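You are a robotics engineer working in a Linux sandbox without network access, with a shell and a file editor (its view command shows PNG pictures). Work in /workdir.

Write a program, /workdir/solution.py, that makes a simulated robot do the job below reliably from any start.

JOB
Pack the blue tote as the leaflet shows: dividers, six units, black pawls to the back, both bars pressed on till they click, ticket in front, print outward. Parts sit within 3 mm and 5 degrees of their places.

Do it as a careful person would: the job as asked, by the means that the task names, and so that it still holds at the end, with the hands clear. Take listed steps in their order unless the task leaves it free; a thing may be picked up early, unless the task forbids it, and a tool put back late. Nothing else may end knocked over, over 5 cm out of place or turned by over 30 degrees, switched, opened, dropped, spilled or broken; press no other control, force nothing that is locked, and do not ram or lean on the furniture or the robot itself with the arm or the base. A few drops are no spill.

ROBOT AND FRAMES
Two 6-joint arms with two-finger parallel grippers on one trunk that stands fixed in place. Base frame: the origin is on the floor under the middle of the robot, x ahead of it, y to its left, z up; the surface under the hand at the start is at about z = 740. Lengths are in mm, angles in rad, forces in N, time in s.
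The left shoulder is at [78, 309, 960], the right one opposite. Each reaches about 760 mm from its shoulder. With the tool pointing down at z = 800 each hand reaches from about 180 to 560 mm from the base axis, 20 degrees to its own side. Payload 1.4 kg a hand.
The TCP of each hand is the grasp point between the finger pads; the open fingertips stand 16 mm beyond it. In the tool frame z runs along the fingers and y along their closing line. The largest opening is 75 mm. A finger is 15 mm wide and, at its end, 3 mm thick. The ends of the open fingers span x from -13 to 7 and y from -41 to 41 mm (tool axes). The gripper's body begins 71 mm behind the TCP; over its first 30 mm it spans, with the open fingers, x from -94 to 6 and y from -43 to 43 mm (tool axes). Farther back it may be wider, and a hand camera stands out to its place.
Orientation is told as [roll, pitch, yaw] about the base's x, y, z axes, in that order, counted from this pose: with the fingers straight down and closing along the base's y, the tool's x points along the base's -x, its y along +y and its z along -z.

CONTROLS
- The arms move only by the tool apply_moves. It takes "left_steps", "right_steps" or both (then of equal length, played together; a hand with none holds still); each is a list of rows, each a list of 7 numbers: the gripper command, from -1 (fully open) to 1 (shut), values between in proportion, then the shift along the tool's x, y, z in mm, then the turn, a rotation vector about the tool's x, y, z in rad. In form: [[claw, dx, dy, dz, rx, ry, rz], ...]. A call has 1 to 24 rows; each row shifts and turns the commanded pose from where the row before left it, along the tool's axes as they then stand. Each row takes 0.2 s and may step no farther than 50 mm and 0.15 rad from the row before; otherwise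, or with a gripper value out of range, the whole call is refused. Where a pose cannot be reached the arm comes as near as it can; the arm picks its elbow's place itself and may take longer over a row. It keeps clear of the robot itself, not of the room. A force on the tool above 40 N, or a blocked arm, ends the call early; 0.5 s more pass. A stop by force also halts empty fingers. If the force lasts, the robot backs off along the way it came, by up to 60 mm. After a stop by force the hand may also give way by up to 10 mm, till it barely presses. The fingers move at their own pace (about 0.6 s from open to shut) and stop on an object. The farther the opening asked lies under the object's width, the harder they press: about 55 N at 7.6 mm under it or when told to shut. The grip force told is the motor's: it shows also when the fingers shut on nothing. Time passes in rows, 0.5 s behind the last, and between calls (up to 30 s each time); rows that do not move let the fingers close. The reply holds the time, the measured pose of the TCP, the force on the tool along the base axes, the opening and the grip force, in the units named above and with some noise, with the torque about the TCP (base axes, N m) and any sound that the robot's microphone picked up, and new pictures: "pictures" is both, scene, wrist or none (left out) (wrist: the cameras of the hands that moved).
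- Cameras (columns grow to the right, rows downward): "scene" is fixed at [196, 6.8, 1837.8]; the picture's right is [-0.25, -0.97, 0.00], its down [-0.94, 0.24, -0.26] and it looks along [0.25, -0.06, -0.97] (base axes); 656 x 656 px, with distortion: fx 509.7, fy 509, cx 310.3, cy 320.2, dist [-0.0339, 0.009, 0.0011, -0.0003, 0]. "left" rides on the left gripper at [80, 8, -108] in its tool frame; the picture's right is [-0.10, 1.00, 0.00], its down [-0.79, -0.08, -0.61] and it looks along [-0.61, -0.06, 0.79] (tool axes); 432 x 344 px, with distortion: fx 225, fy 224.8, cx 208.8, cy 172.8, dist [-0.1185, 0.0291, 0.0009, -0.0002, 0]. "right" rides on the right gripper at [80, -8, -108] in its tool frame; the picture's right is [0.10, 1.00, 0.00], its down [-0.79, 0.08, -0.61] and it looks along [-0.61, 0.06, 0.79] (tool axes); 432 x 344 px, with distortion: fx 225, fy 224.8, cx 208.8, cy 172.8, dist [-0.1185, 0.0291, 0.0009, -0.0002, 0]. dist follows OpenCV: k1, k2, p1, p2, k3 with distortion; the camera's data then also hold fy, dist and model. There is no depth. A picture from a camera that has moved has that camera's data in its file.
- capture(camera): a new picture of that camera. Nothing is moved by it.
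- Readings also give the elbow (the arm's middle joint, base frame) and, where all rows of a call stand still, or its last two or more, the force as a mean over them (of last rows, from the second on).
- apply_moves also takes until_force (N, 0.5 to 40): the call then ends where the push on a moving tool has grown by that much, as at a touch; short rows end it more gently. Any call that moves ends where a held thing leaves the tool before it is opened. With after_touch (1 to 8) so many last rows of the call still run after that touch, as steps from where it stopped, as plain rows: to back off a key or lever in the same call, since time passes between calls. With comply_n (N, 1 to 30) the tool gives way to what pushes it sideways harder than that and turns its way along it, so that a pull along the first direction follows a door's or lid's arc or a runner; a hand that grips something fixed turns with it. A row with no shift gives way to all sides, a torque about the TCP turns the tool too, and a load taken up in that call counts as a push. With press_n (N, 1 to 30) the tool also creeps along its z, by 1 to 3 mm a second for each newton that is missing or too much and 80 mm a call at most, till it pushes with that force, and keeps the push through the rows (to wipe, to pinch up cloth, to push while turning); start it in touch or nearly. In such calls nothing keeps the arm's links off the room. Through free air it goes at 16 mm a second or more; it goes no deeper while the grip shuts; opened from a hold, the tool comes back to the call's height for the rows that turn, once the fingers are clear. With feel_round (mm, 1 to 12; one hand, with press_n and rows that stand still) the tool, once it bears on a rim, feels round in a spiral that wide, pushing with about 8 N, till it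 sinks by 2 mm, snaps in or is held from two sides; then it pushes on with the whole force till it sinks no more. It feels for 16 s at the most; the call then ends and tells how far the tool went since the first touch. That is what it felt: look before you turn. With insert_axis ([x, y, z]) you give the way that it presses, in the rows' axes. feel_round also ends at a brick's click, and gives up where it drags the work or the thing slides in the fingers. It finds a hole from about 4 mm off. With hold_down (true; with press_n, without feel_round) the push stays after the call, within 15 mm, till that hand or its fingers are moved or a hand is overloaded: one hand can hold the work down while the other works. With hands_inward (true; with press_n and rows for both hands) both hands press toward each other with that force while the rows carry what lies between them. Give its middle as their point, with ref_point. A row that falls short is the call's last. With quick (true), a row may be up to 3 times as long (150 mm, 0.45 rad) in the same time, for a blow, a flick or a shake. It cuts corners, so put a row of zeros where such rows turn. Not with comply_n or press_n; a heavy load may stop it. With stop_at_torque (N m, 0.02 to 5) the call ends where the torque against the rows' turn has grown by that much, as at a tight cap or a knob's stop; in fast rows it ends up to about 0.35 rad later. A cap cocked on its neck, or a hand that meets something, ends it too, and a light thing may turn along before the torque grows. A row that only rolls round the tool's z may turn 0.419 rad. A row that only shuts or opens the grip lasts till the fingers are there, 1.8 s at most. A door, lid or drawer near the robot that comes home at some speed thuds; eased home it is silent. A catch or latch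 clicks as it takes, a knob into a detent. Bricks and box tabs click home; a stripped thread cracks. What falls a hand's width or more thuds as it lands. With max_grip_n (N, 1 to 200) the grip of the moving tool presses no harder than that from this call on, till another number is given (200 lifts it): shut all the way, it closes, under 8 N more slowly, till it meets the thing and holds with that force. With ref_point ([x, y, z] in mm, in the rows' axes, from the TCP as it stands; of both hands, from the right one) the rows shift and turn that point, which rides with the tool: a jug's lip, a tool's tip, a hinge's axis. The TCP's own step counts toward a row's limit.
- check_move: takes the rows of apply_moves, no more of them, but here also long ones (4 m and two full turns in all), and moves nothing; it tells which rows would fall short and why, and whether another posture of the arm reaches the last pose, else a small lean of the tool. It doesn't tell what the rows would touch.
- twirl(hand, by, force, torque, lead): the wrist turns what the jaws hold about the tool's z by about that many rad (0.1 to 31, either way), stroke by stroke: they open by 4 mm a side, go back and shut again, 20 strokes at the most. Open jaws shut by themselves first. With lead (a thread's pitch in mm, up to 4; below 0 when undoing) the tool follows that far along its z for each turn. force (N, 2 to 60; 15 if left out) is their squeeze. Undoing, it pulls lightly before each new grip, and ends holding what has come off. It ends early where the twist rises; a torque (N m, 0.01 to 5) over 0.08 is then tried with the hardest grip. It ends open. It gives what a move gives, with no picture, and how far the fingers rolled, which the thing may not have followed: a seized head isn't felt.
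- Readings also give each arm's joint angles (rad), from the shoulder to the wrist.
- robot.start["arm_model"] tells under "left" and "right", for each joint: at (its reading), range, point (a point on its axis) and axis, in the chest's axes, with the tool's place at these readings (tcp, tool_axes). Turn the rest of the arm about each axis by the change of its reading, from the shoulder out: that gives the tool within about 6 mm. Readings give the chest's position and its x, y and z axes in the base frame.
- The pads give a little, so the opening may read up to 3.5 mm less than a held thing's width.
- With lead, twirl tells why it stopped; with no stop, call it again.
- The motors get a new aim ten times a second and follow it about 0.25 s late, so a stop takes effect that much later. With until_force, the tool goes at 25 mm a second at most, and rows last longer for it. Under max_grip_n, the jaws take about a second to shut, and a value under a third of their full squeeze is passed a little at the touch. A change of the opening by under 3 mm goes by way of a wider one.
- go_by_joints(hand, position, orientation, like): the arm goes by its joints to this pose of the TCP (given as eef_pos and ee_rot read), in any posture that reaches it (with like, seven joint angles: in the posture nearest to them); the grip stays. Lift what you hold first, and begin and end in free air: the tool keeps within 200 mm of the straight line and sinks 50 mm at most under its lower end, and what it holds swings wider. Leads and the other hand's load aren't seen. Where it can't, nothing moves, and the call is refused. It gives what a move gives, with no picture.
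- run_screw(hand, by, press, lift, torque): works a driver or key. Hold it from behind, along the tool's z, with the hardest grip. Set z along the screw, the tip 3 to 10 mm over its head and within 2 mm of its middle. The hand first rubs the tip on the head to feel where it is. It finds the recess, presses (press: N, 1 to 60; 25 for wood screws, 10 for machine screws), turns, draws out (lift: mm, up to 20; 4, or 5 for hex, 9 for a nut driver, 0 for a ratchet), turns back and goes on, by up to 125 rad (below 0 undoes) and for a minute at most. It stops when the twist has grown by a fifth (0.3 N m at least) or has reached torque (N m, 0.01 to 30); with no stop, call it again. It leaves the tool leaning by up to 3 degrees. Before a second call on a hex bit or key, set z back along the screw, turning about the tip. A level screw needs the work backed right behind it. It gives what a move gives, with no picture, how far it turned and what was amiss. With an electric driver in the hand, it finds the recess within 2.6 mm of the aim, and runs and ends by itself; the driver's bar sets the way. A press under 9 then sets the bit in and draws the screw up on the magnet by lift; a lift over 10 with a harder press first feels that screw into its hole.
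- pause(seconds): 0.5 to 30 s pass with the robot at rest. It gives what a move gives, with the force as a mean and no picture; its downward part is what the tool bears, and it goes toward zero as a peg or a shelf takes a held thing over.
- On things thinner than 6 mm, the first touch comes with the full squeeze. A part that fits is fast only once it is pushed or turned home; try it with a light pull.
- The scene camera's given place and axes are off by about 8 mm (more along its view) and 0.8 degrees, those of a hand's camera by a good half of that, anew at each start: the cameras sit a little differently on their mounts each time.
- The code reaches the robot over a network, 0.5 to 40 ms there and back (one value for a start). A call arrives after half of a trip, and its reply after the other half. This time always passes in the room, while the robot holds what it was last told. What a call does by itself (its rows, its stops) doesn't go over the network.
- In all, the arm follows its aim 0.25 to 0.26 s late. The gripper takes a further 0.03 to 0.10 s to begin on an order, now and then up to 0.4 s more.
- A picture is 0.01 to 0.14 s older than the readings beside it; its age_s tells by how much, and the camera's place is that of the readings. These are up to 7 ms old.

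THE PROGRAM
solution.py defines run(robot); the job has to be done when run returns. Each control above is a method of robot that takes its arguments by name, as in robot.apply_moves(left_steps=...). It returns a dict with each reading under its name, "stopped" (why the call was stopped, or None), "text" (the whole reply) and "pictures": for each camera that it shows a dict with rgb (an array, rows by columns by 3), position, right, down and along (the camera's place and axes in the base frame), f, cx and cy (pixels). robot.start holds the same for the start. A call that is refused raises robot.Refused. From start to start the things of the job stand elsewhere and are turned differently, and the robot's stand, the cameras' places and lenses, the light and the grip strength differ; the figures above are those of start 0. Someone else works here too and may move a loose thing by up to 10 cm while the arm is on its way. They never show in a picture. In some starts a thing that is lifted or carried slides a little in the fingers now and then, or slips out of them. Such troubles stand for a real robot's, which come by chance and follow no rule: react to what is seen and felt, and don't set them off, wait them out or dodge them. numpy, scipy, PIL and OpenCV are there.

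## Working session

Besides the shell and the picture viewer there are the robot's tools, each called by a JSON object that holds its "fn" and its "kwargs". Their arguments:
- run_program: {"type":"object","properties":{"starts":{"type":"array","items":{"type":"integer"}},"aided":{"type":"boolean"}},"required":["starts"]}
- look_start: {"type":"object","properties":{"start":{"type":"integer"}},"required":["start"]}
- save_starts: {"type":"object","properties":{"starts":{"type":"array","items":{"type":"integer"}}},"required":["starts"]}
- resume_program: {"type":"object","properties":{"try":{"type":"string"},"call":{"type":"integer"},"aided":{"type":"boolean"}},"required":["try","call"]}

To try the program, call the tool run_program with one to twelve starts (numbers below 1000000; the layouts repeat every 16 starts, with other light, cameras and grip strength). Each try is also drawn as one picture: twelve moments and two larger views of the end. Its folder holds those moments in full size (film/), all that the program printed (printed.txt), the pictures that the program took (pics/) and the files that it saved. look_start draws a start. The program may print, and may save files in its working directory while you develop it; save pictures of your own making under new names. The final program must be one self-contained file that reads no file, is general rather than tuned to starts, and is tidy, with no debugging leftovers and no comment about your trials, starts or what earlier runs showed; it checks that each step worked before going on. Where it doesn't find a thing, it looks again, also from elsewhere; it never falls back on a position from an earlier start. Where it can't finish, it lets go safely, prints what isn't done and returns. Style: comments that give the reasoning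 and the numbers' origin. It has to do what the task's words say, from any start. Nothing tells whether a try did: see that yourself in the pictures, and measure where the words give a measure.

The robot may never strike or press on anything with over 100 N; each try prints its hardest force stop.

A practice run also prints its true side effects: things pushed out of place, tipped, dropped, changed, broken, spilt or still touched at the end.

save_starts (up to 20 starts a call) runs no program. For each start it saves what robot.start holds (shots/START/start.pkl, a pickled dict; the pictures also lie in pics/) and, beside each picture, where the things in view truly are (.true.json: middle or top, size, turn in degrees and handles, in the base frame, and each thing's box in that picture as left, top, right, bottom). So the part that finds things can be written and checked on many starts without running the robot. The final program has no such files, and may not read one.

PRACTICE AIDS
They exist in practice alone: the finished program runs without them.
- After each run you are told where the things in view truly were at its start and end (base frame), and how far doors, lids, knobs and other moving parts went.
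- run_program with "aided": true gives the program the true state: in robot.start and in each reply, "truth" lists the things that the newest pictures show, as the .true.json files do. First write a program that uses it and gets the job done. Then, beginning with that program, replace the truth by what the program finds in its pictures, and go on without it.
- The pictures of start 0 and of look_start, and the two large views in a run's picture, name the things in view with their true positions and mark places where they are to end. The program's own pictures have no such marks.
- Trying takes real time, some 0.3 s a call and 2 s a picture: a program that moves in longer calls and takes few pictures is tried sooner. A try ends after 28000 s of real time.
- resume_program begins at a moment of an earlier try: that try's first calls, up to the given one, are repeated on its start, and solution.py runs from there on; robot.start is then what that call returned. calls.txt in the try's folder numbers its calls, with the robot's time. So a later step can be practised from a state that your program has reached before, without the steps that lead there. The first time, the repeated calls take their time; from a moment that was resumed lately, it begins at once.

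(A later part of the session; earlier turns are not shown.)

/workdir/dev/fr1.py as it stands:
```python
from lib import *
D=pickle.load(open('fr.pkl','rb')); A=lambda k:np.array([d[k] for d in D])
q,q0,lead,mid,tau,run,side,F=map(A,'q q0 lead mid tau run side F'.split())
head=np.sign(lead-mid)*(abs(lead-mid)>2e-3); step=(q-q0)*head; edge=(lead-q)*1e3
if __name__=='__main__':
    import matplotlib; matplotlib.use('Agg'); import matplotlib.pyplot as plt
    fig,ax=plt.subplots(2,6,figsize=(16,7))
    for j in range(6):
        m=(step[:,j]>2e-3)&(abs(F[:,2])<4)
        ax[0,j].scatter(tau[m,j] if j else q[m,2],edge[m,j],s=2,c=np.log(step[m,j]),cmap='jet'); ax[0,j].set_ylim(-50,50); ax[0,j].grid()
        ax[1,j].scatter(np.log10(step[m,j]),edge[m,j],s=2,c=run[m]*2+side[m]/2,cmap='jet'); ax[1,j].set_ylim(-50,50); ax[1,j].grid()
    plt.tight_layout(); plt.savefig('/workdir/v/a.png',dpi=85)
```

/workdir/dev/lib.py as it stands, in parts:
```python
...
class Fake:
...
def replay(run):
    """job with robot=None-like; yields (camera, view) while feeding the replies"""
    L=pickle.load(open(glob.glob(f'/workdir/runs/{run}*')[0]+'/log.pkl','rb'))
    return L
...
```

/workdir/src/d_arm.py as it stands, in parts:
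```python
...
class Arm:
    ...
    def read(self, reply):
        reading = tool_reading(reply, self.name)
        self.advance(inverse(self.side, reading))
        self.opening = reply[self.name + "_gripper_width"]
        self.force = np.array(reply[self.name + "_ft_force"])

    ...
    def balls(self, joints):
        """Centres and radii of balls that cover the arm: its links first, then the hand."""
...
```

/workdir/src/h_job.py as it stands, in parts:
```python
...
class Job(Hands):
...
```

```bash
cd /workdir; cat dev/mk.sh dev/log_head.py dev/full.py dev/sub.py dev/snap.py dev/pic.py dev/tk.py; ls runs | tail -20; ls dev
```

```text
#!/bin/bash
cd /workdir; cat src/[a-z]_*.py dev/log_head.py "$@" > solution.py; python -c "import ast;ast.parse(open('solution.py').read())"


import pickle as _pickle, time as _time, traceback as _tb, os as _os
np.set_printoptions(precision=1,suppress=True,linewidth=170)
LOG=open('log.txt','w',buffering=1); STATE={'calls':0,'pics':0,'clock':0,'truth':{}}
def P(*a): print(f"[{STATE['calls']} {STATE['clock']:.0f}s]",*a,file=LOG)
def extra(r): return [x for x in r['text'].split('\n') if x and not x.startswith(('left_','right_','chest','clock','truth','stops so far')) and 'joints allow' not in x]
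class Logged:
    def __init__(s,robot):
        s._r=robot; s.start=robot.start; s.Refused=robot.Refused; s.log=[('start',{},robot.start)]
    def __getattr__(s,n):
        def f(**k):
            r=getattr(s._r,n)(**k); s.log.append((n,k,r)); STATE['calls']+=1; STATE['clock']=r.get('clock',STATE['clock'])
            if r.get('truth'): STATE['truth']=r['truth']
            if n!='capture' and extra(r): P('  robot:',' | '.join(extra(r))[:300])
            return r
        return f
    def note(s,tag,**k): s.log.append(('note',dict(k,tag=tag),None))
    def save(s): _pickle.dump(s.log,open('log.pkl','wb'))
def _overlay(fit,sc=2):
    ims=[]; k=0
    for e in fit.edges:
        im=cv2.resize(e.view.image.astype(np.uint8),None,fx=sc,fy=sc,interpolation=cv2.INTER_CUBIC)
        for p,g in zip(e.pixels,getattr(fit,'good',[])[k:]):
            cv2.circle(im,tuple(int(round(x)) for x in (p+.5)*sc-.5),1,(0,255,0) if g else (255,0,0),-1)
        k+=len(e.pixels); ims.append(im[::-1,::-1] if im.shape[0]!=im.shape[1] else im)
    h=max(i.shape[0] for i in ims)
    return np.concatenate([np.pad(i,((0,h-i.shape[0]),(0,0),(0,0))) for i in ims],1)
_os.makedirs('ov',exist_ok=True)
def fmt(F): return f"{F[:3,3]} r{rotvec(F[:3,:3])/DEG}"
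def diff(A,B): return f"{A[:3,3]-B[:3,3]} r{rotvec(A[:3,:3]@B[:3,:3].T)/DEG}"
QUIET=[]
_see=Bench.see
def see(self,views,needed,helpers=(),accept=.55):
    if QUIET: return _see(self,views,needed,helpers,accept)
    view=views[0]; rel=lambda t:inv(view.locate()[0])@t.frame
    before=[rel(t) for t in needed]; ok=_see(self,views,needed,helpers,accept); STATE['pics']+=1; n=STATE['pics']
    if self.fit.edges: cv2.imwrite(f'ov/{n:03d}.jpg',_overlay(self.fit)[...,::-1])
    C=view.locate()[0]
    P(f'see#{n}',ok,' '.join(f'{t.name.replace("divider","").replace("hand ","").strip()}:{s:.2f}' for t,s in self.shares.items() if not isinstance(t,HandPart) or s<.6),f'doubt {getattr(self.fit,"doubt",0):.1f}',*[diff(t.frame,C@b) for t,b in zip(needed[:1],before)])
    return ok
Bench.see=see
_move=Arm.move
def move(self,goal,*a,**k):
    t=self.tool; s=_move(self,goal,*a,**k); P(f'  move {self.name} by {goal[:3,3]-t[:3,3]} err',diff(self.tool,goal),'F',self.force,s or ''); return s
Arm.move=move
_aim=Arm.aim
def aim(self,goal,keys,tol):
    c=STATE['calls']; m0=self.landing(goal,keys)[1]; r=_aim(self,goal,keys,tol); P(f'  aim {r} in {STATE["calls"]-c}: {abs(m0[:-3]).max():.1f} ->',self.landing(goal,keys)[1]); return r
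Arm.aim=aim
_land=Arm.land
def land(self,goal,keys,beyond):
    s=_land(self,goal,keys,beyond); P(f'  land {beyond} err',(place(self.tool,keys)-place(goal,keys)).ravel(),'F',self.force,s or ''); return s
Arm.land=land
def truth(j,part):
    tr=STATE['truth']; T=[t for t in tr if 'tote' in t['name']]; c=[x for x in tr if part.name in x['name']]
    mid=place(part.frame,(part.shape.low+part.shape.high)/2)
    if c:
        c=min(c,key=lambda x:np.linalg.norm(x['centre']-mid)); P('TRUTH',part.name,c['centre'],c['yaw'],c['tilt'],c['foot_top_z'],'tote',T and (T[0]['centre'][:2],T[0]['yaw']),'| est',fmt(inv(j.tote.frame)@part.frame))
def _hook(cls,name,after=None,before=None):
    f=getattr(cls,name)
    def g(self,*a,**k):
        if before: before(self,*a)
        r=f(self,*a,**k)
        if after: after(self,r,*a)
        return r
    setattr(cls,name,g)
_hook(Hands,'pick',before=lambda j,arm,part,grip:P('PICK',arm.name,part.name,part.frame[:2,3],round(yaw_of(part.frame)/DEG),'tip',place(grip,TIP),'lean',round(np.arcsin(-grip[2,0])/DEG)),after=lambda j,r,arm,*a:P('  width',arm.opening))
_hook(Job,'recover',before=lambda j,e:P('TROUBLE',e))
_release=Hands.release
def release(j,arm,*a):
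    STATE['released']=arm.held; _release(j,arm,*a)
Hands.release=release
_hook(Job,'insert',after=lambda j,r,*a:(P('INSERTED',r),truth(j,STATE['released'])))
_hook(Hands,'lower',after=lambda j,r,arm,goal,end,*a:P('  lowered',r,end,j.misfit(arm.held,goal).ravel(),'F',arm.force))
_search=Survey.search
def search(j,part):
    P('SEARCH',part.name,fmt(part.last_seen)); j.robot.note('search',part=j.things.index(part),last=part.last_seen,state=_pickle.dumps(snapshot(j)))
    try: _search(j,part); P('FOUND',fmt(part.frame)); truth(j,part)
    except Trouble as e:
        for v in j.looks(part.last_seen[:3,3]): j.robot.note('look',camera=v.locate()[0])
        P('TRUTHS',[(t['centre'],t['yaw'],t['tilt']) for t in STATE['truth'] if part.name in t['name']])
        raise RuntimeError('lost '+part.name)
Survey.search=search
def snapshot(j):
    name=lambda c:None if c is None else c.name
    return dict(belief=j.belief.copy(),things=[(t.nominal,name(t.carrier),getattr(t,'last_seen',None)) for t in j.things],
        packed={j.things.index(p):g for p,g in j.packed.items()},spots=j.spots,
        arms={n:{k:getattr(a,k) for k in ('command','mount','joints','play','opening','asked_opening','middle','friction','adrift')} for n,a in j.arms.items()})
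_hook(Job,'unit_sits',after=lambda j,r,unit,goal:(P('SITS',r,diff(inv(j.tote.frame)@unit.frame,goal)),truth(j,unit)))
_hook(Arm,'push',after=lambda a,r,p,f:P('  push',f,a.force))
_hook(Hands,'look_at_load',after=lambda j,r,arm,*a:P('  load',r,fmt(inv(j.tote.frame)@arm.held.frame),'inhand',arm.belief.mean[arm.held.block]*[1,1,1,57,57,57]))
_hook(Survey,'choose',before=lambda *a:QUIET.append(1),after=lambda j,r,v,t,*a:(QUIET.clear(),P('choose',t.name,r,fmt(t.frame) if r else '')))
def logged(go):
    def run(robot):
        robot=Logged(robot); t0=_time.time()
        try: go(robot)
        except Exception: P(_tb.format_exc()); print(_tb.format_exc().strip().split("\n")[-1][-90:])
        finally: robot.save(); P('real',_time.time()-t0,'cpu',_time.process_time())
    return run
def restore(robot,s):
    if isinstance(s,str): s=_pickle.load(open(f'/workdir/dev/snap_{s}.pkl','rb'))
    robot.start=s['start']; j=Job(robot); j.belief.restore(s['belief']); j.spots=s['spots']; j.leg_end=s.get('leg_end')
    who={**j.arms,'tote':j.tote,'rack':j.rack,None:None}
    for t,(nominal,carrier,last) in zip(j.things,s['things']):
        t.nominal,t.carrier,t.last_seen=nominal,who[carrier],last
        if carrier in j.arms: j.arms[carrier].held=t
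    j.packed={j.things[k]:g for k,g in s['packed'].items()}
    for n,a in s['arms'].items():
        for k,v in a.items(): setattr(j.arms[n],k,v)
    return j
def T(name): return [(*[int(v) for v in x['centre']],int(x['yaw']),x['tilt']) for x in STATE['truth'] if name in x['name']]
def go(robot):
    j=Job(robot)
    j.pack(); j.let_go(); P('DONE')
run=logged(go)
def sub(f,a,b,n=1):
    f='/workdir/'+f; s=open(f).read(); assert s.count(a)>=1,(f,a); open(f,'w').write(s.replace(a,b) if n==0 else s.replace(a,b,n))
def between(f,a,b,new):
    f='/workdir/'+f; s=open(f).read(); i=s.index(a); j=s.index(b,i) if b else len(s); open(f,'w').write(s[:i]+new+s[j:])
"""snap.py RUN CALL [name]: replay a run's own program on its logged replies; save the job's state just before call CALL+1"""
import sys,os,pickle,glob,tempfile
os.environ.setdefault('OMP_NUM_THREADS','1'); os.environ.setdefault('OPENBLAS_NUM_THREADS','1')
class Stop(BaseException): pass
def snapshot(j):
    name=lambda c:None if c is None else c.name
    return dict(belief=j.belief.copy(),things=[(t.nominal,name(t.carrier),getattr(t,'last_seen',None)) for t in j.things],
        packed={j.things.index(p):g for p,g in j.packed.items()},spots=j.spots,leg_end=getattr(j,'leg_end',None),
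        arms={n:{k:getattr(a,k) for k in ('command','mount','joints','play','opening','asked_opening','middle','friction','adrift')} for n,a in j.arms.items()})
def make(run,call):
    d=glob.glob(f'/workdir/runs/{run}')[0]; L=[x for x in pickle.load(open(d+'/log.pkl','rb')) if x[0]!='note']
    os.chdir(tempfile.mkdtemp()); G={'__name__':'x'}; exec(compile(open(d+'/solution.py').read(),'sol','exec'),G); out={}
    class R:
        start=L[0][2]; Refused=type('Refused',(Exception,),{}); n=0
        def note(s,*a,**k): pass
        def __getattr__(s,name):
            def f(**k):
                if s.n==call:
                    out.update(snapshot(j),start=R.start)
                    if name=='apply_moves':   # the planned motion has already changed joints and command
                        for h,a in out['arms'].items(): a.update(saved[h])
                    raise Stop
                s.n+=1; assert L[s.n][0]==name,(s.n,name,L[s.n][0]); return L[s.n][2]
            return f
    j=G['Job'](R()); saved={}; _call=j.call
    def call_(c,**k):
        r=_call(c,**k); saved.update({h:dict(command=a.command.copy(),joints=a.joints.copy(),play=a.play.copy(),asked_opening=a.asked_opening) for h,a in j.arms.items()}); return r
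    j.call=call_
    try: j.pack()
    except Stop: pass
    return out
if __name__=='__main__':
    pickle.dump(make(sys.argv[1],int(sys.argv[2])),open(f'/workdir/dev/snap_{sys.argv[3] if len(sys.argv)>3 else "a"}.pkl','wb'))
import sys,pickle,glob,cv2,numpy as np
from data import sheet
# pic.py run call[:x0,y0,x1,y1] ... raw pictures by call number
L=[x for x in pickle.load(open(glob.glob(f'/workdir/runs/{sys.argv[1]}')[0]+'/log.pkl','rb')) if x[0]!='note']; ims=[]; W=int(sys.argv[2])
for a in sys.argv[3:]:
    n,*b=a.split(':'); im=list(L[int(n)][2]['pictures'].values())[0]['rgb']
    if im.shape[0]!=im.shape[1]: im=im[::-1,::-1]
    h,w=im.shape[:2]; x0,y0,x1,y1=map(float,b[0].split(',')) if b else (0,0,1,1)
    c=im[int(y0*h):int(y1*h),int(x0*w):int(x1*w)]; ims.append(cv2.resize(c,None,fx=W/c.shape[1],fy=W/c.shape[1],interpolation=cv2.INTER_CUBIC))
sheet(ims,cols=max(1,1500//W),labels=[a.split(':')[0] for a in sys.argv[3:]])
import pickle,re,sys,numpy as np
for run in sys.argv[2:]:
    d=f'/workdir/runs/{run}'; L=[x for x in pickle.load(open(d+'/log.pkl','rb')) if x[0]!='note']; on=False; T=None
    for l in open(d+'/log.txt'):
        if 'PICK' in l:
            on=sys.argv[1] in l
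            if on: print(run,l[l.index('tip'):].strip())
        if on and ' load ' in l:
            c=int(l[1:].split()[0]); tr=(L[c][2].get('truth') or [])+(L[c-1][2].get('truth') or [])
            ref=[x for k in range(c,0,-1) for x in (L[k][2].get('truth') or []) if 'tote' in x['name']][0]
            t=[x for x in tr if sys.argv[1] in x['name']]; e=l.split('load')[1].split('inhand')[0]
            z=float(re.findall(r'-?\d+\.?\d*',e)[2])
            if t and z<75: t=max(t,key=lambda x:-abs(x['centre'][1]-ref['centre'][1])); print('  ',c,e,'true',t['centre'][0]-ref['centre'][0],t['centre'][1]-ref['centre'][1],t['foot_top_z'][0]-740,t['yaw'],t['tilt'],ref['yaw'])
015_start14
015_start2
015_start3
015_start4
015_start5
015_start6
015_start8
016_start5
017_start16
017_start17
017_start18
017_start19
017_start21
017_start22
017_start23
017_start24
017_start26
017_start29
017_start30
017_start31
C0.pkl
S0.pkl
S1.pkl
S7.pkl
arr.py
bench.py
cal0.py
cal1.py
cal2.py
cal7.py
crop.py
data.py
e1.py
e2.py
e3.py
e4.py
e5.py
e6.py
e7.py
e8.py
e9.py
esterr.py
exp_head.py
fing0.py
fit.py
fr.pkl
fr0.py
fr1.py
fr2.py
fr3.py
fr4.py
fr5.py
fr6.py
fr7.py
free.pkl
free.py
full.py
k0.py
kin.py
kin_body.py
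leaf.pkl
leaf.py
leafA.pkl
lib.py
log_head.py
mk.sh
mont.py
ortho.py
ov.py
pic.py
plan0.py
plan1.py
plan2.py
r1.py
rack0.py
rack1.py
scene0.py
sfm.py
snap.py
snap_a.pkl
strokes.py
sub.py
t.py
t1.py
t2.py
tk.py
tote0.py
tote1.py
tote2.py
tr.py
unit0.py
unit1.py
vis0.py
x1.py
```

View /workdir/start0/pics/000_scene.png

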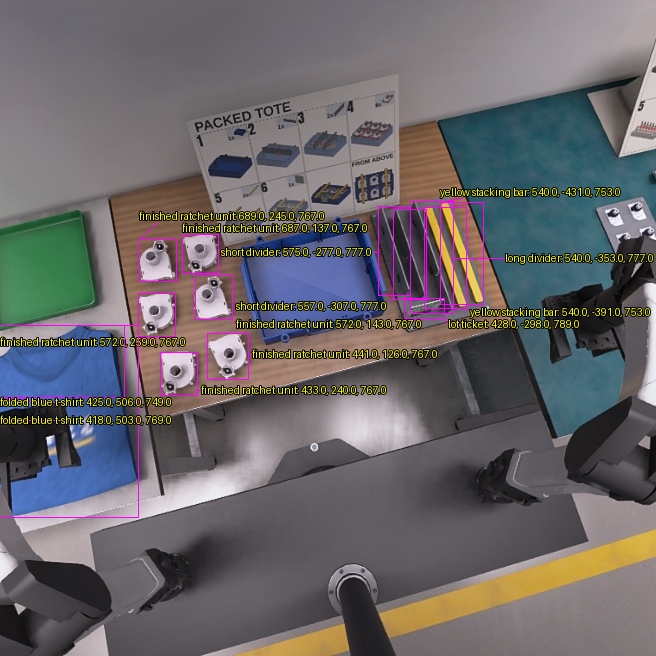

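```bash
cd /workdir; cp -r src bak/src_c; cat dev/fr7.py; cat dev/x1.py; grep -n "out of reach" runs/017_start*/log.txt | cut -c1-260
```

```text
from fr1 import *
grp=run*2+(side>0)
def jac(s,j):
    tool,P,Dd=forward(s,j); return np.c_[np.cross(Dd,tool[:3,3]-P),Dd].T
JJ=np.array([jac(s,j) for s,j in zip(side,lead)]); use=(step>2e-3)&(abs(F[:,2:])<4)
F0=np.array([8.9,13,18.3,22.5,19.3,14.8])*1e-3; G=np.array([0,1.9,0,0,0,0])*1e-3; M=np.array([0,-.5,-.55,-.6,0,0])*1e-3
sd=lambda r:np.sqrt(np.mean(np.clip(r,-6,6)**2,0))
def score(pred):
    m=use[:,1:4].all(1)&(run>=12); e=np.where(use,lead-q-pred,0); t=np.einsum('nij,nj->ni',JJ,e)[m][:,:3]
    one=use[:,1]&(run>=12)
    return np.r_[sd(t),[1.48*np.median(abs(e[use[:,j],j]))*1e3 for j in range(6)]]
print('actual ',score(2*(lead-mid)*0+ (lead-mid)+0*mid)*0)
def simple(g1,g2,stale,loaddep=True):
    pred=np.zeros(q.shape)
    for g in np.unique(grp):
        dm=np.zeros(6); df=np.zeros(6)
        for i in np.nonzero(grp==g)[0]:
            dm*=np.exp(-abs(q[i]-q0[i]).max()/stale)
            pred[i]=(M*tau[i]+dm+head[i]*(F0+G*abs(tau[i])+df)) if loaddep else BAND_MIDDLE+dm+head[i]*(FRICTION+df)
            miss=(lead[i]-q[i]-pred[i])*use[i]; S=JJ[i].T*[1,1,1,150,150,150]; felt=S@S.T
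            miss=np.linalg.solve(felt+70**2*np.eye(6),felt@miss)*use[i]; miss*=.02/max(abs(miss).max(),.02)
            dm+=g1*miss; df+=g2*miss*head[i]
    return pred
print('current',score(simple(.6,.25,.6,False)))
for a in ((0,0,1),(.3,.1,.6),(.2,.05,3),(.15,.04,10),(.1,.03,30),(.25,.05,3)): print(a,score(simple(*a)))
def kf(qm,ns,withE,pn=.003):
    pred=np.zeros(q.shape)
    for g in np.unique(grp):
        x=np.zeros(18); P=np.diag(np.r_[[pn]*6,F0*.11,np.array([.8,.8,.8,.002,.002,.002])*withE+1e-9]**2)
        for i in np.nonzero(grp==g)[0]:
            Ji=np.linalg.inv(JJ[i]); H=np.c_[np.eye(6),np.diag(head[i]),Ji]; pred[i]=M*tau[i]+head[i]*(F0+G*abs(tau[i]))+H@x
            P[:6,:6]+=np.diag(qm**2*abs(q[i]-q0[i]).clip(0,.3)); u=use[i]
            n=np.array([0,-.5,1,-.5,0,0])*ns/(130*np.sin(max(q[i,2]-.24,.2)/2)*2*.5*2)*2
            R=np.diag(np.array([1.7,3,3,4,2.3,2.6])**2*1e-6)+np.outer(n,n)
            if u.any():
                e=(lead[i]-q[i]-pred[i])[u]; S=H[u]@P@H[u].T+R[np.ix_(u,u)]; k=max(1,np.sqrt(e@np.linalg.solve(S,e)/u.sum())/1.5)
                K=P@H[u].T@np.linalg.inv(S*k); x+=K@e; P-=K@H[u]@P
    return pred
for a in ((0,.5,1),(.002,.5,1),(.004,.5,1),(.008,.5,1),(.004,.5,0),(.008,.5,0)): print('kf',a,score(kf(*a)))
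def go(robot):
    j=restore(robot,'a'); arm=j.right; part=arm.held; cams=[j.left,arm]; goal=LONG_SEAT.places[0]
    for dx,dy in ((0,0),(1.5,0),(-1.5,0),(0,1.5),(0,-1.5),(-1.5,1.5),(1.5,1.5),(-3,0),(3,0),(3,1.5)):
        aim=goal@pose((dx,dy,0)); P('X TRIAL along',dx,'across',dy)
        j.approach(arm,raised(aim,53),12,0,cams); end=99
        for k in range(9):
            m=j.misfit(part,aim)
            if abs(m[:,:2]).max()>0.8: arm.move(j.target(arm,aim,m[:,2].mean()),trust=3.5)
            end=j.misfit(part,aim)[:,2].mean()-5
            arm.move(j.target(arm,aim,end),4,trust=3.5); j.picture(arm); m=j.misfit(part,goal)
            P('X',f'end {end:.0f}',m.ravel(),T('long'),T('tote'))
            if m[:,2].max()>end+4.5 or m[:,2].max()<27: break
        for k in range(2):
            arm.move(j.target(arm,aim,j.misfit(part,aim)[:,2].mean()+8),4,trust=3.5); j.picture(arm); P('X up',j.misfit(part,goal).ravel(),T('long'),T('tote'))
        if T('tote') and T('tote')[0][2]>773: P('X WEDGED'); return
        arm.move(j.target(arm,aim,78),8,trust=3.5)
run=logged(go)
runs/017_start21/log.txt:372:[361 663s]   robot: right hand out of reach, approached as far as the arm can: row 3 (row 3: the arm would meet the other arm; short by 6.0 mm and 0.0 rad)
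runs/017_start23/log.txt:578:[544 946s]   robot: right hand out of reach, approached as far as the arm can: row 1 (row 1: the arm would meet the other arm; short by 4.0 mm and 0.0 rad)
runs/017_start31/log.txt:443:[415 726s]   robot: right hand out of reach, approached as far as the arm can: row 2 (row 2: the arm would meet the other arm; short by 12.0 mm and 0.0 rad)
```

```bash
cd /workdir; for a in "21 372" "23 578" "31 443"; do set -- $a; echo == $1; sed -n "$(($2-14)),$(($2+3))p" runs/017_start$1/log.txt | cut -c1-190; done; cat dev/lib.py | head -40
```

```text
== 21
[341 624s]   land 3.5 err [-0.6  0.  -0.5 -0.5  0.2 -0.6 -0.7  0.2 -0.5] F [-0.6 -0.4  2.7] 
[344 628s]   move left by [ 0.  0. 55.] err [ 0.1 -0.5  1.9] r[-0.2 -0.4 -0.1] F [0.3 1.6 0.1] 
[346 629s] see#138 True unit:0.85 tote:0.76 doubt 2.0 [ 0.4  0.4 -0.1] r[-0.1  0.  -0.9]
[346 629s] SITS True [ 0.6  0.7 -0. ] r[-0.  -0.  -0.9]
[346 629s] TRUTH unit [399.0, 155.0, 771.0] 179.0 0 [744.0, 798.0] tote ([452.0, 66.0], -90.0) | est [-48.1  89.6   4. ] r[-0.  -0.  -0.9]
[346 629s] PICK right bar [ 438. -245.] 0 tip [-20.    0.    7.1] lean 45
[350 636s] see#139 True bar:1.00 tote:0.78 rack:0.93 doubt 3.1 [1.2 0.7 0.4] r[ 0.1 -0.1  0.1]
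[352 640s]   move right by [  2.4   1.6 -38.9] err [-0.6 -0.1 -0.8] r[-0.   0.2  0. ] F [ 0.1 -0.3 -1.6] 
[353 640s] see#140 True bar:0.86 tote:0.90 rack:0.74 doubt 1.4 [ 0.5 -0.8  0.4] r[ 0.  -0.1 -0.1]
[354 642s]   move right by [  3.9  -0.3 -28. ] err [-1.5  0.6 -1.2] r[-0.   0.2  0.2] F [ 0.4  0.6 -0.7] 
[354 642s]   aim True in 0: 0.8 -> [ 0.8 -0.8 -0.  -0.  -0.  -0.2]
[355 644s]   land 0 err [-1.3  0.1 -0.5] F [-0.5  0.2  0.8] 
[357 647s]   move right by [ 0.  0. 78.] err [-0.  -1.8  0.9] r[ 0.1  0.  -0.2] F [-0.6  0.1 -0.7] 
[357 647s]   width 16.6
[361 663s]   robot: right hand out of reach, approached as far as the arm can: row 3 (row 3: the arm would meet the other arm; short by 6.0 mm and 0.0 rad)
[361 663s] TROUBLE the right arm did not get there: None
[366 668s] see#141 True tote:0.81 doubt 1.0 [-1.4 -0.2 -0.3] r[-0.1  0.  -0.1]
[366 668s] see#142 True tote:0.82 doubt 2.1 [ 0.1 -0.4  0. ] r[ 0.   0.  -0.2]
== 23
[531 930s] see#204 True tote:0.71 doubt 0.6 [ 0.1  0.1 -0.1] r[-0.1 -0.  -0. ]
[531 930s] see#205 True tote:0.70 doubt 2.3 [-0.1 -0.   0.1] r[0. 0. 0.]
[531 930s] see#206 True bar:0.92 doubt 1.3 [ 0.  -0.1 -0.4] r[ 0. -0. -0.]
[531 930s] see#207 True bar:0.86 doubt 5.2 [-0.3 -0.1 -0.6] r[ 0.  -0.5  0.3]
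[531 930s]   load True [-0.8 89.  77.1] r[ 0.4 -0.7  0.4] inhand [-1.4 -0.1  0.1 -0.2 -0.1 -0.1]
[537 939s]   aim True in 6: 1.5 -> [-0.1 -0.1 -0.3 -0.1 -0.1  0.3 -0.6  0.5  0. ]
[538 941s]   land 1 err [ 0.2  0.4  2.8  0.2  0.5 -0.3] F [0.  0.2 0. ] 
[539 943s]   move right by [  0.1   0.  -14.8] err [-0.4 -0.7  6.2] r[ 0.1 -0.3 -0. ] F [-1.7 -2.4  0.4] 
[539 943s]   lowered True -5 [-0.3 -0.6  2.  -0.3 -0.6  0.8] F [-1.7 -2.4  0.4]
[541 943s] see#208 True tote:0.68 doubt 0.6 [ 0.2 -0.   0.1] r[-0. -0. -0.]
[541 943s] see#209 True tote:0.83 doubt 2.1 [ 0.1 -0.1 -0.3] r[0. 0. 0.]
[541 943s] see#210 True bar:0.90 doubt 1.9 [ 0.  -0.1  0.2] r[ 0.   0.3 -0. ]
[541 943s] see#211 True bar:0.84 doubt 4.3 [ 0.1  0.  -0.2] r[-0.  -0.3  0. ]
[541 943s]   load True [-0.6 88.2 65.4] r[ 0.1 -0.3  0. ] inhand [-1.4 -0.1  0.2 -0.2 -0.1 -0.2]
[544 946s]   robot: right hand out of reach, approached as far as the arm can: row 1 (row 1: the arm would meet the other arm; short by 4.0 mm and 0.0 rad)
[544 946s] TROUBLE the right arm did not get there: None
[545 949s]   move right by [ 0.  0. 50.] err [ 3.2  3.8 35.5] r[ 2.2 -1.9 -0. ] F [ 0.2 -0.4 -1.1] 
[545 949s] PICK left bar [550.7 106.1] 0 tip [-10.    0.    4.7] lean 20
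== 31
[405 713s] see#163 True tote:0.78 doubt 0.6 [-0.1 -0.1 -0.1] r[-0.1 -0.  -0.1]
[405 713s] see#164 True tote:0.71 doubt 2.9 [-0.   0.4 -0. ] r[0.1 0.1 0. ]
[405 713s] see#165 True bar:0.94 doubt 1.3 [ 0.2 -0.1 -0.2] r[ 0. -0. -0.]
[405 713s] see#166 True bar:0.71 doubt 5.1 [0.1 0.  0.2] r[-0. -0.  0.]
[405 713s]   load True [-0.4 87.  76.7] r[ 0.2 -0.1  0.1] inhand [-1.6  0.   2.1  0.  -0.1 -0. ]
[408 719s]   aim True in 3: 3.0 -> [-0.   0.  -0.2 -0.   0.3  0.2 -0.5  0.3 -0. ]
[409 720s]   land 1 err [-0.6  0.2 -0.1 -0.6 -0.2 -1.6] F [ 0.1  0.1 -0.7] 
[410 722s]   move right by [  0.8   0.3 -13. ] err [ 0.2 -0.8  5.1] r[ 0.2 -0.3 -0. ] F [-2.7 -5.1  0.8] 
[410 722s]   lowered True -5 [ 0.4 -0.8  0.8  0.4 -0.6 -0.3] F [-2.7 -5.1  0.8]
[412 722s] see#167 True tote:0.82 doubt 0.6 [ 0.1 -0.3  0. ] r[-0.  0.  0.]
[412 722s] see#168 True tote:0.82 doubt 2.2 [-0.3  0.1 -0.6] r[ 0.1  0.  -0. ]
[412 722s] see#169 True bar:0.91 doubt 1.9 [-0.  -0.1  0. ] r[ 0.  0. -0.]
[412 722s] see#170 True bar:0.81 doubt 5.5 [0.  0.  0.1] r[-0.  -0.1 -0. ]
[412 722s]   load True [ 0.  88.3 65.4] r[ 0.2 -0.4 -0. ] inhand [-1.7  0.   2.   0.1 -0.2 -0. ]
[415 726s]   robot: right hand out of reach, approached as far as the arm can: row 2 (row 2: the arm would meet the other arm; short by 12.0 mm and 0.0 rad)
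[415 726s] TROUBLE the right arm did not get there: None
[416 728s]   move right by [ 0.  0. 50.] err [-0.6 -0.  21.8] r[ 1.  -0.7 -0. ] F [ 2.2  2.5 -0.7] 
[416 728s] PICK left bar [500.9 149.2] -1 tip [0.  0.  4.2] lean 15
import os,glob
os.environ.setdefault('OMP_NUM_THREADS','1'); os.environ.setdefault('OPENBLAS_NUM_THREADS','1')
import pickle,time
for _f in sorted(glob.glob('/workdir/src/[a-z]_*.py')): exec(compile(open(_f).read(),_f,'exec'))
np.set_printoptions(precision=2,suppress=True,linewidth=170)
from data import views,sheet,grid
def overlay(view,sc=2,flip=True):
    e=view.fit.edges; im=cv2.resize(view.image.astype(np.uint8),None,fx=sc,fy=sc,interpolation=cv2.INTER_CUBIC)
    for p,g,m,n in zip(e.pixels,getattr(view.fit,'good',[]),getattr(view.fit,'miss',[]),e.normal):
        cv2.circle(im,tuple(int(round(x)) for x in (p+.5)*sc-.5),1,(0,255,0) if g else (255,0,0),-1)
    return im[::-1,::-1] if flip and im.shape[0]!=im.shape[1] else im
def shots(run):
    L=pickle.load(open(f'/workdir/runs/{run}/log.pkl','rb')); out=[]; note=None; last=L[0][2]
    for n,k,r in L:
        if n=='note': note=k
        elif n=='capture':
            p=dict(r['pictures'][k['camera']]); p.update(note); p['last']=last; out.append(p)
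        else: last=r
    return out,L[0][2]
class Fake:
    def __init__(s,start): s.start=start
def up(p): return p['rgb'][::-1,::-1]
def replay(run):
    """job with robot=None-like; yields (camera, view) while feeding the replies"""
    L=pickle.load(open(glob.glob(f'/workdir/runs/{run}*')[0]+'/log.pkl','rb'))
    return L
def feed(j,L):
    for n,k,r in L[1:]:
        if n=='note': continue
        if n=='capture':
            c=k['camera']; p=r['pictures'][c]
            yield c,(j.arms[c].view(p) if c!='scene' else View(p,lambda p=p:j.belief.frame(np.eye(4),None,camera_pose(p),j.scene_error)))
        else:
            for a in j.arms.values(): a.read(r)
```

```bash
cd /workdir/dev; cat > g0.py <<'E'
from lib import *
for run,call in (('017_start21',361),('017_start23',544),('017_start31',415)):
    L=[x for x in replay(run) if x[0]!='note']; j=Job(Fake(L[0][2]))
    for c in (call-3,call-2,call-1,call):
        r=L[c][2]
        if L[c][0]=='capture': continue
        for a in j.arms.values(): a.read(r)
        m,ra=j.right.balls(j.right.joints); t,rb=j.left.balls(j.left.joints)
        D=np.linalg.norm(m[:,None]-t,axis=-1)-ra[:,None]-rb; k=np.unravel_index(D.argmin(),D.shape)
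        print(run,c,D.min().round(1),k,j.right.joints,j.left.joints)
# smallest gaps that passed
for run in sorted(glob.glob('/workdir/runs/017*')):
    L=[x for x in replay(os.path.basename(run)) if x[0]!='note']; j=Job(Fake(L[0][2])); out=[]
    for c,(n,k,r) in enumerate(L[1:],1):
        if n=='capture': continue
        for a in j.arms.values(): a.read(r)
        m,ra=j.right.balls(j.right.joints); t,rb=j.left.balls(j.left.joints)
        D=np.linalg.norm(m[:,None]-t,axis=-1)-ra[:,None]-rb; out.append((round(D.min()),c,*map(int,np.unravel_index(D.argmin(),D.shape))))
    print(run[-8:],sorted(out)[:4])
E
python g0.py
```

```text
017_start21 358 367.5 (np.int64(15), np.int64(15)) [ 0.21  0.06  2.5  -0.19  1.69  0.08] [ 0.02  0.27  1.71  1.02  1.3  -1.02]
017_start21 359 403.0 (np.int64(15), np.int64(15)) [ 0.21  0.06  2.5  -0.19  1.69  0.08] [-0.11  0.29  1.58  1.23  1.09 -1.5 ]
017_start21 360 46.6 (np.int64(15), np.int64(15)) [0.96 0.96 0.97 0.72 2.13 0.73] [-0.11  0.29  1.59  1.23  1.09 -1.5 ]
017_start21 361 31.2 (np.int64(15), np.int64(17)) [1.   1.   0.91 0.76 2.16 0.77] [-0.11  0.29  1.59  1.23  1.09 -1.5 ]
017_start23 542 37.3 (np.int64(15), np.int64(17)) [0.83 1.11 0.87 0.57 2.12 0.66] [ 0.02  0.71  0.96  1.37  1.07 -1.3 ]
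017_start23 543 37.1 (np.int64(15), np.int64(17)) [0.83 1.11 0.87 0.57 2.12 0.66] [ 0.02  0.71  0.96  1.37  1.07 -1.3 ]
017_start23 544 36.3 (np.int64(15), np.int64(17)) [0.83 1.1  0.87 0.58 2.12 0.66] [ 0.02  0.71  0.96  1.37  1.07 -1.3 ]
017_start31 413 30.2 (np.int64(15), np.int64(17)) [0.98 1.12 0.89 0.48 2.24 0.76] [-0.09  0.54  1.22  1.38  1.09 -1.51]
017_start31 414 29.8 (np.int64(15), np.int64(17)) [0.98 1.12 0.88 0.49 2.24 0.76] [-0.09  0.54  1.22  1.38  1.09 -1.51]
017_start31 415 19.4 (np.int64(15), np.int64(17)) [0.98 1.11 0.82 0.55 2.24 0.76] [-0.09  0.54  1.22  1.38  1.09 -1.51]
_start16 [(9, 521, 15, 15), (10, 522, 15, 15), (10, 525, 15, 15), (13, 532, 15, 15)]
_start17 [(33, 123, 16, 17), (38, 130, 16, 17), (38, 131, 16, 17), (38, 132, 16, 17)]
_start18 [(32, 410, 13, 15), (32, 411, 13, 15), (32, 414, 13, 15), (34, 130, 16, 17)]
_start19 [(33, 125, 13, 15), (34, 144, 13, 15), (36, 132, 13, 15), (36, 133, 13, 15)]
_start21 [(22, 397, 15, 15), (23, 393, 15, 15), (23, 394, 15, 15), (31, 361, 15, 17)]
_start22 [(29, 459, 15, 17), (29, 460, 15, 17), (29, 463, 15, 17), (34, 444, 15, 17)]
_start23 [(10, 545, 15, 15), (10, 546, 15, 15), (25, 623, 13, 15), (25, 627, 13, 15)]
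_start24 [(23, 406, 15, 15), (25, 407, 15, 15), (25, 410, 15, 15), (31, 392, 15, 17)]
_start26 [(22, 492, 15, 15), (22, 493, 15, 15), (22, 496, 15, 15), (25, 497, 13, 15)]
_start29 [(28, 390, 17, 15), (28, 394, 17, 15), (29, 169, 16, 15), (29, 391, 17, 15)]
_start30 [(4, 594, 17, 16), (6, 595, 17, 16), (6, 597, 17, 16), (16, 589, 17, 16)]
_start31 [(-4, 416, 15, 15), (-4, 417, 15, 15), (19, 415, 15, 17), (19, 561, 15, 15)]
```

```bash
cd /workdir/dev; python tk.py ticket 017_start30 017_start16 017_start17 017_start18 017_start21 017_start22 017_start23 017_start24 017_start26 017_start29 017_start31 | cut -c1-120 | awk 'NR<75'
```

```text
017_start30 tip [ 0.   0.  55.1] lean 10
   699  True [-112.5    0.8   58.4] r[ 0.7 -0.4 89.7]  true -112.0 -2.0 59.0 -90.0 0 -90.0
   712  True [-106.6    1.    54.8] r[ 0.1 -0.6 90. ]  true -107.0 -1.0 55.0 -90.0 0 -90.0
   718  True [-111.8   -0.3   61.2] r[ 0.6 -0.5 89.9]  true -112.0 -4.0 61.0 -90.0 1 -90.0
   730  True [-108.3    0.8   54.3] r[-0.1 -0.3 90. ]  true -109.0 -2.0 54.0 -90.0 2 -90.0
   739  True [-112.8    0.5   57.2] r[ 0.5  0.1 89.8]  true -112.0 -3.0 57.0 -90.0 2 -90.0
   748  True [-107.9    1.5   53.9] r[-0.  -0.  89.9]  true -108.0 -2.0 53.0 -90.0 2 -90.0
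   754  True [-112.7   -2.6   58.9] r[-0.   0.7 89.8]  true -112.0 -6.0 58.0 -90.0 3 -90.0
   764  True [-107.6   -1.7   53.6] r[-0.5  0.2 90. ]  true -108.0 -4.0 53.0 -90.0 3 -90.0
   771  True [-112.9    0.1   59.5] r[-0.1  0.1 90. ]  true -113.0 -2.0 59.0 -90.0 2 -90.0
   782  True [-107.     2.3   54.4] r[ 0.  -1.  89.8]  true -108.0 0.0 54.0 -90.0 1 -90.0
   790  True [-110.9    0.7   59.3] r[ 0.4  0.1 89.9]  true -111.0 -2.0 59.0 -90.0 2 -90.0
   800  True [-106.4    0.6   54. ] r[ 0.1 -0.1 89.9]  true -108.0 -2.0 53.0 -90.0 2 -90.0
   806  True [-110.3    0.5   62. ] r[ 0.1 -0.4 89.8]  true -111.0 -3.0 60.0 -90.0 4 -90.0
   818  True [-107.5   -0.2   52.7] r[-0.5  0.4 89.9]  true -109.0 -3.0 51.0 -90.0 4 -90.0
   824  True [-111.3    0.6   60.4] r[ 0.3 -0.1 89.8]  true -112.0 -3.0 59.0 -90.0 4 -90.0
   835  True [-108.2    0.4   52. ] r[-0.2  0.2 89.9]  true -109.0 -3.0 51.0 -90.0 4 -90.0
017_start16 tip [ 0.   0.  54.6] lean 5
   589  True [-112.    -0.7   62.1] r[-0.2 -0.  90.1]  true -112.0 -1.0 62.0 -91.0 1 -91.0
   608  True [-111.5   -0.2   61.7] r[-0.2  0.2 89.9]  true -112.0 0.0 61.0 -92.0 0 -91.0
   620  True [-108.     0.3   55.7] r[ 0.1 -0.4 90.1]  true -109.0 -1.0 56.0 -91.0 0 -91.0
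   630  True [-112.6   -0.4   60.5] r[-0.  -0.1 90. ]  true -113.0 2.0 60.0 -92.0 0 -91.0
   647  True [-107.7    0.6   13.5] r[ 0.2 -0.4 90. ]  true -109.0 3.0 14.0 -92.0 0 -91.0
017_start17 tip [ 0.   0.  54.6] lean 5
   442  True [-110.4   -0.7   61.2] r[-0.2  0.  90.3]  true -111.0 0.0 61.0 -90.0 1 -90.0
   458  True [-107.6   -0.5   13.5] r[ 0.2 -0.3 90.1]  true -108.0 0.0 14.0 -90.0 0 -90.0
017_start18 tip [ 0.   0.  54.6] lean 5
   492  True [-109.     0.7   61. ] r[-0.1 -0.4 90.1]  true -109.0 0.0 61.0 -90.0 0 -90.0
   505  True [-106.8    0.5   13. ] r[ 0.1 -0.  90.1]  true -107.0 1.0 14.0 -90.0 0 -90.0
017_start21 tip [ 0.   0.  55.1] lean 10
   473  True [-111.9   -1.5   61. ] r[ 0. -0. 90.]  true -112.0 -2.0 61.0 -90.0 0 -90.0
   483  True [-108.9   -3.    55.2] r[-0.2  0.3 90. ]  true -109.0 -3.0 55.0 -90.0 1 -90.0
   492  True [-112.3   -0.8   61.1] r[-0.5  0.2 90.1]  true -113.0 -1.0 61.0 -90.0 1 -90.0
   507  True [-107.8   -0.8   55.8] r[-0.3  0.2 90. ]  true -108.0 -1.0 56.0 -90.0 0 -90.0
   517  True [-110.6    0.4   62. ] r[-0.2 -0.4 89.9]  true -111.0 1.0 62.0 -90.0 0 -90.0
   533  True [-107.4    0.3   13.7] r[ 0.  -0.3 90. ]  true -108.0 0.0 14.0 -90.0 0 -90.0
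017_start22 tip [ 0.   0.  54.6] lean 5
   540  True [-109.4   -0.3   61.6] r[-0.  -0.4 90.2]  true -109.0 0.0 62.0 -90.0 0 -90.0
   555  True [-107.3    0.4   13.5] r[ 0.1  0.2 90.1]  true -107.0 1.0 14.0 -90.0 1 -90.0
017_start23 tip [ 0.   0.  55.7] lean 15
   656  True [-110.4   -0.6   60. ] r[ 0.1  0.3 90.1]  true -111.0 0.0 60.0 -90.0 1 -90.0
   670  True [-106.7    0.3   13.4] r[ 0.3  0.1 90. ]  true -108.0 1.0 14.0 -90.0 1 -90.0
017_start24 tip [ 0.   0.  55.1] lean 10
   484  True [-115.6   -3.2   54.7] r[-0.1  1.1 90.2]  true -115.0 -2.0 54.0 -90.0 2 -90.0
   496  True [-107.     0.4   58.8] r[ 0.1 -0.4 89.8]  true -107.0 1.0 59.0 -90.0 0 -90.0
   505  True [-112.6    0.8   60.4] r[ 0.1 -0.3 90. ]  true -113.0 1.0 61.0 -90.0 0 -90.0
   517  True [-104.8    2.1   63.6] r[-0.2 -1.2 90.1]  true -106.0 2.0 64.0 -90.0 1 -90.0
   527  True [-112.5    1.3   59.5] r[ 0.1  0.2 90. ]  true -112.0 3.0 60.0 -90.0 1 -90.0
   540  True [-108.1    0.7   13.7] r[ 0.3 -0.3 89.9]  true -108.0 1.0 14.0 -90.0 0 -90.0
017_start26 tip [ 0.   0.  56.7] lean 25
   525  True [-111.     0.8   57.5] r[-0.2  0.1 90. ]  true -111.0 2.0 59.0 -90.0 1 -90.0
   540  True [-106.8    0.7   13. ] r[-0.  0. 90.]  true -107.0 1.0 14.0 -90.0 0 -90.0
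017_start29 tip [ 0.   0.  55.1] lean 10
   466  True [-110.3   -0.8   58.1] r[-0.3  0.2 90. ]  true -110.0 -1.0 57.0 -90.0 1 -90.0
   482  True [-106.7    0.2   14.1] r[-0. -0. 90.]  true -107.0 0.0 14.0 -90.0 1 -90.0
017_start31 tip [ 0.   0.  55.1] lean 10
   520  True [-112.8   -0.9   54.8] r[-0.1  0.4 90. ]  true -112.0 0.0 54.0 -90.0 1 -90.0
   533  True [-106.5    1.2   55.8] r[-0.2 -0.6 90.1]  true -108.0 2.0 56.0 -90.0 0 -90.0
   542  True [-110.2   -0.    56.3] r[-0.1 -0.  89.7]  true -110.0 1.0 56.0 -91.0 0 -90.0
   556  True [-105.     2.7   68.1] r[-0.2 -0.7 90. ]  true -105.0 3.0 68.0 -90.0 0 -90.0
   565  True [-110.1    2.2   61.3] r[-0.1 -0.3 90. ]  true -110.0 4.0 61.0 -91.0 0 -90.0
   581  True [-107.6   -0.5   14.1] r[-0.1  0.4 90. ]  true -108.0 1.0 14.0 -91.0 1 -90.0
```

```bash
cd /workdir/dev; python pic.py 017_start30 740 711 712 504 505 2>&1 | tail -1; python - <<'E'
from lib import *
L=[x for x in replay('017_start30') if x[0]!='note']
print([(c,L[c][1].get('camera')) for c in range(695,716) if L[c][0]=='capture'])
E
python pic.py 017_start30 740 698 699 711 712
```

```text
IndexError: list index out of range
[(695, 'right'), (698, 'left'), (699, 'right'), (711, 'left'), (712, 'right'), (715, 'right')]
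```

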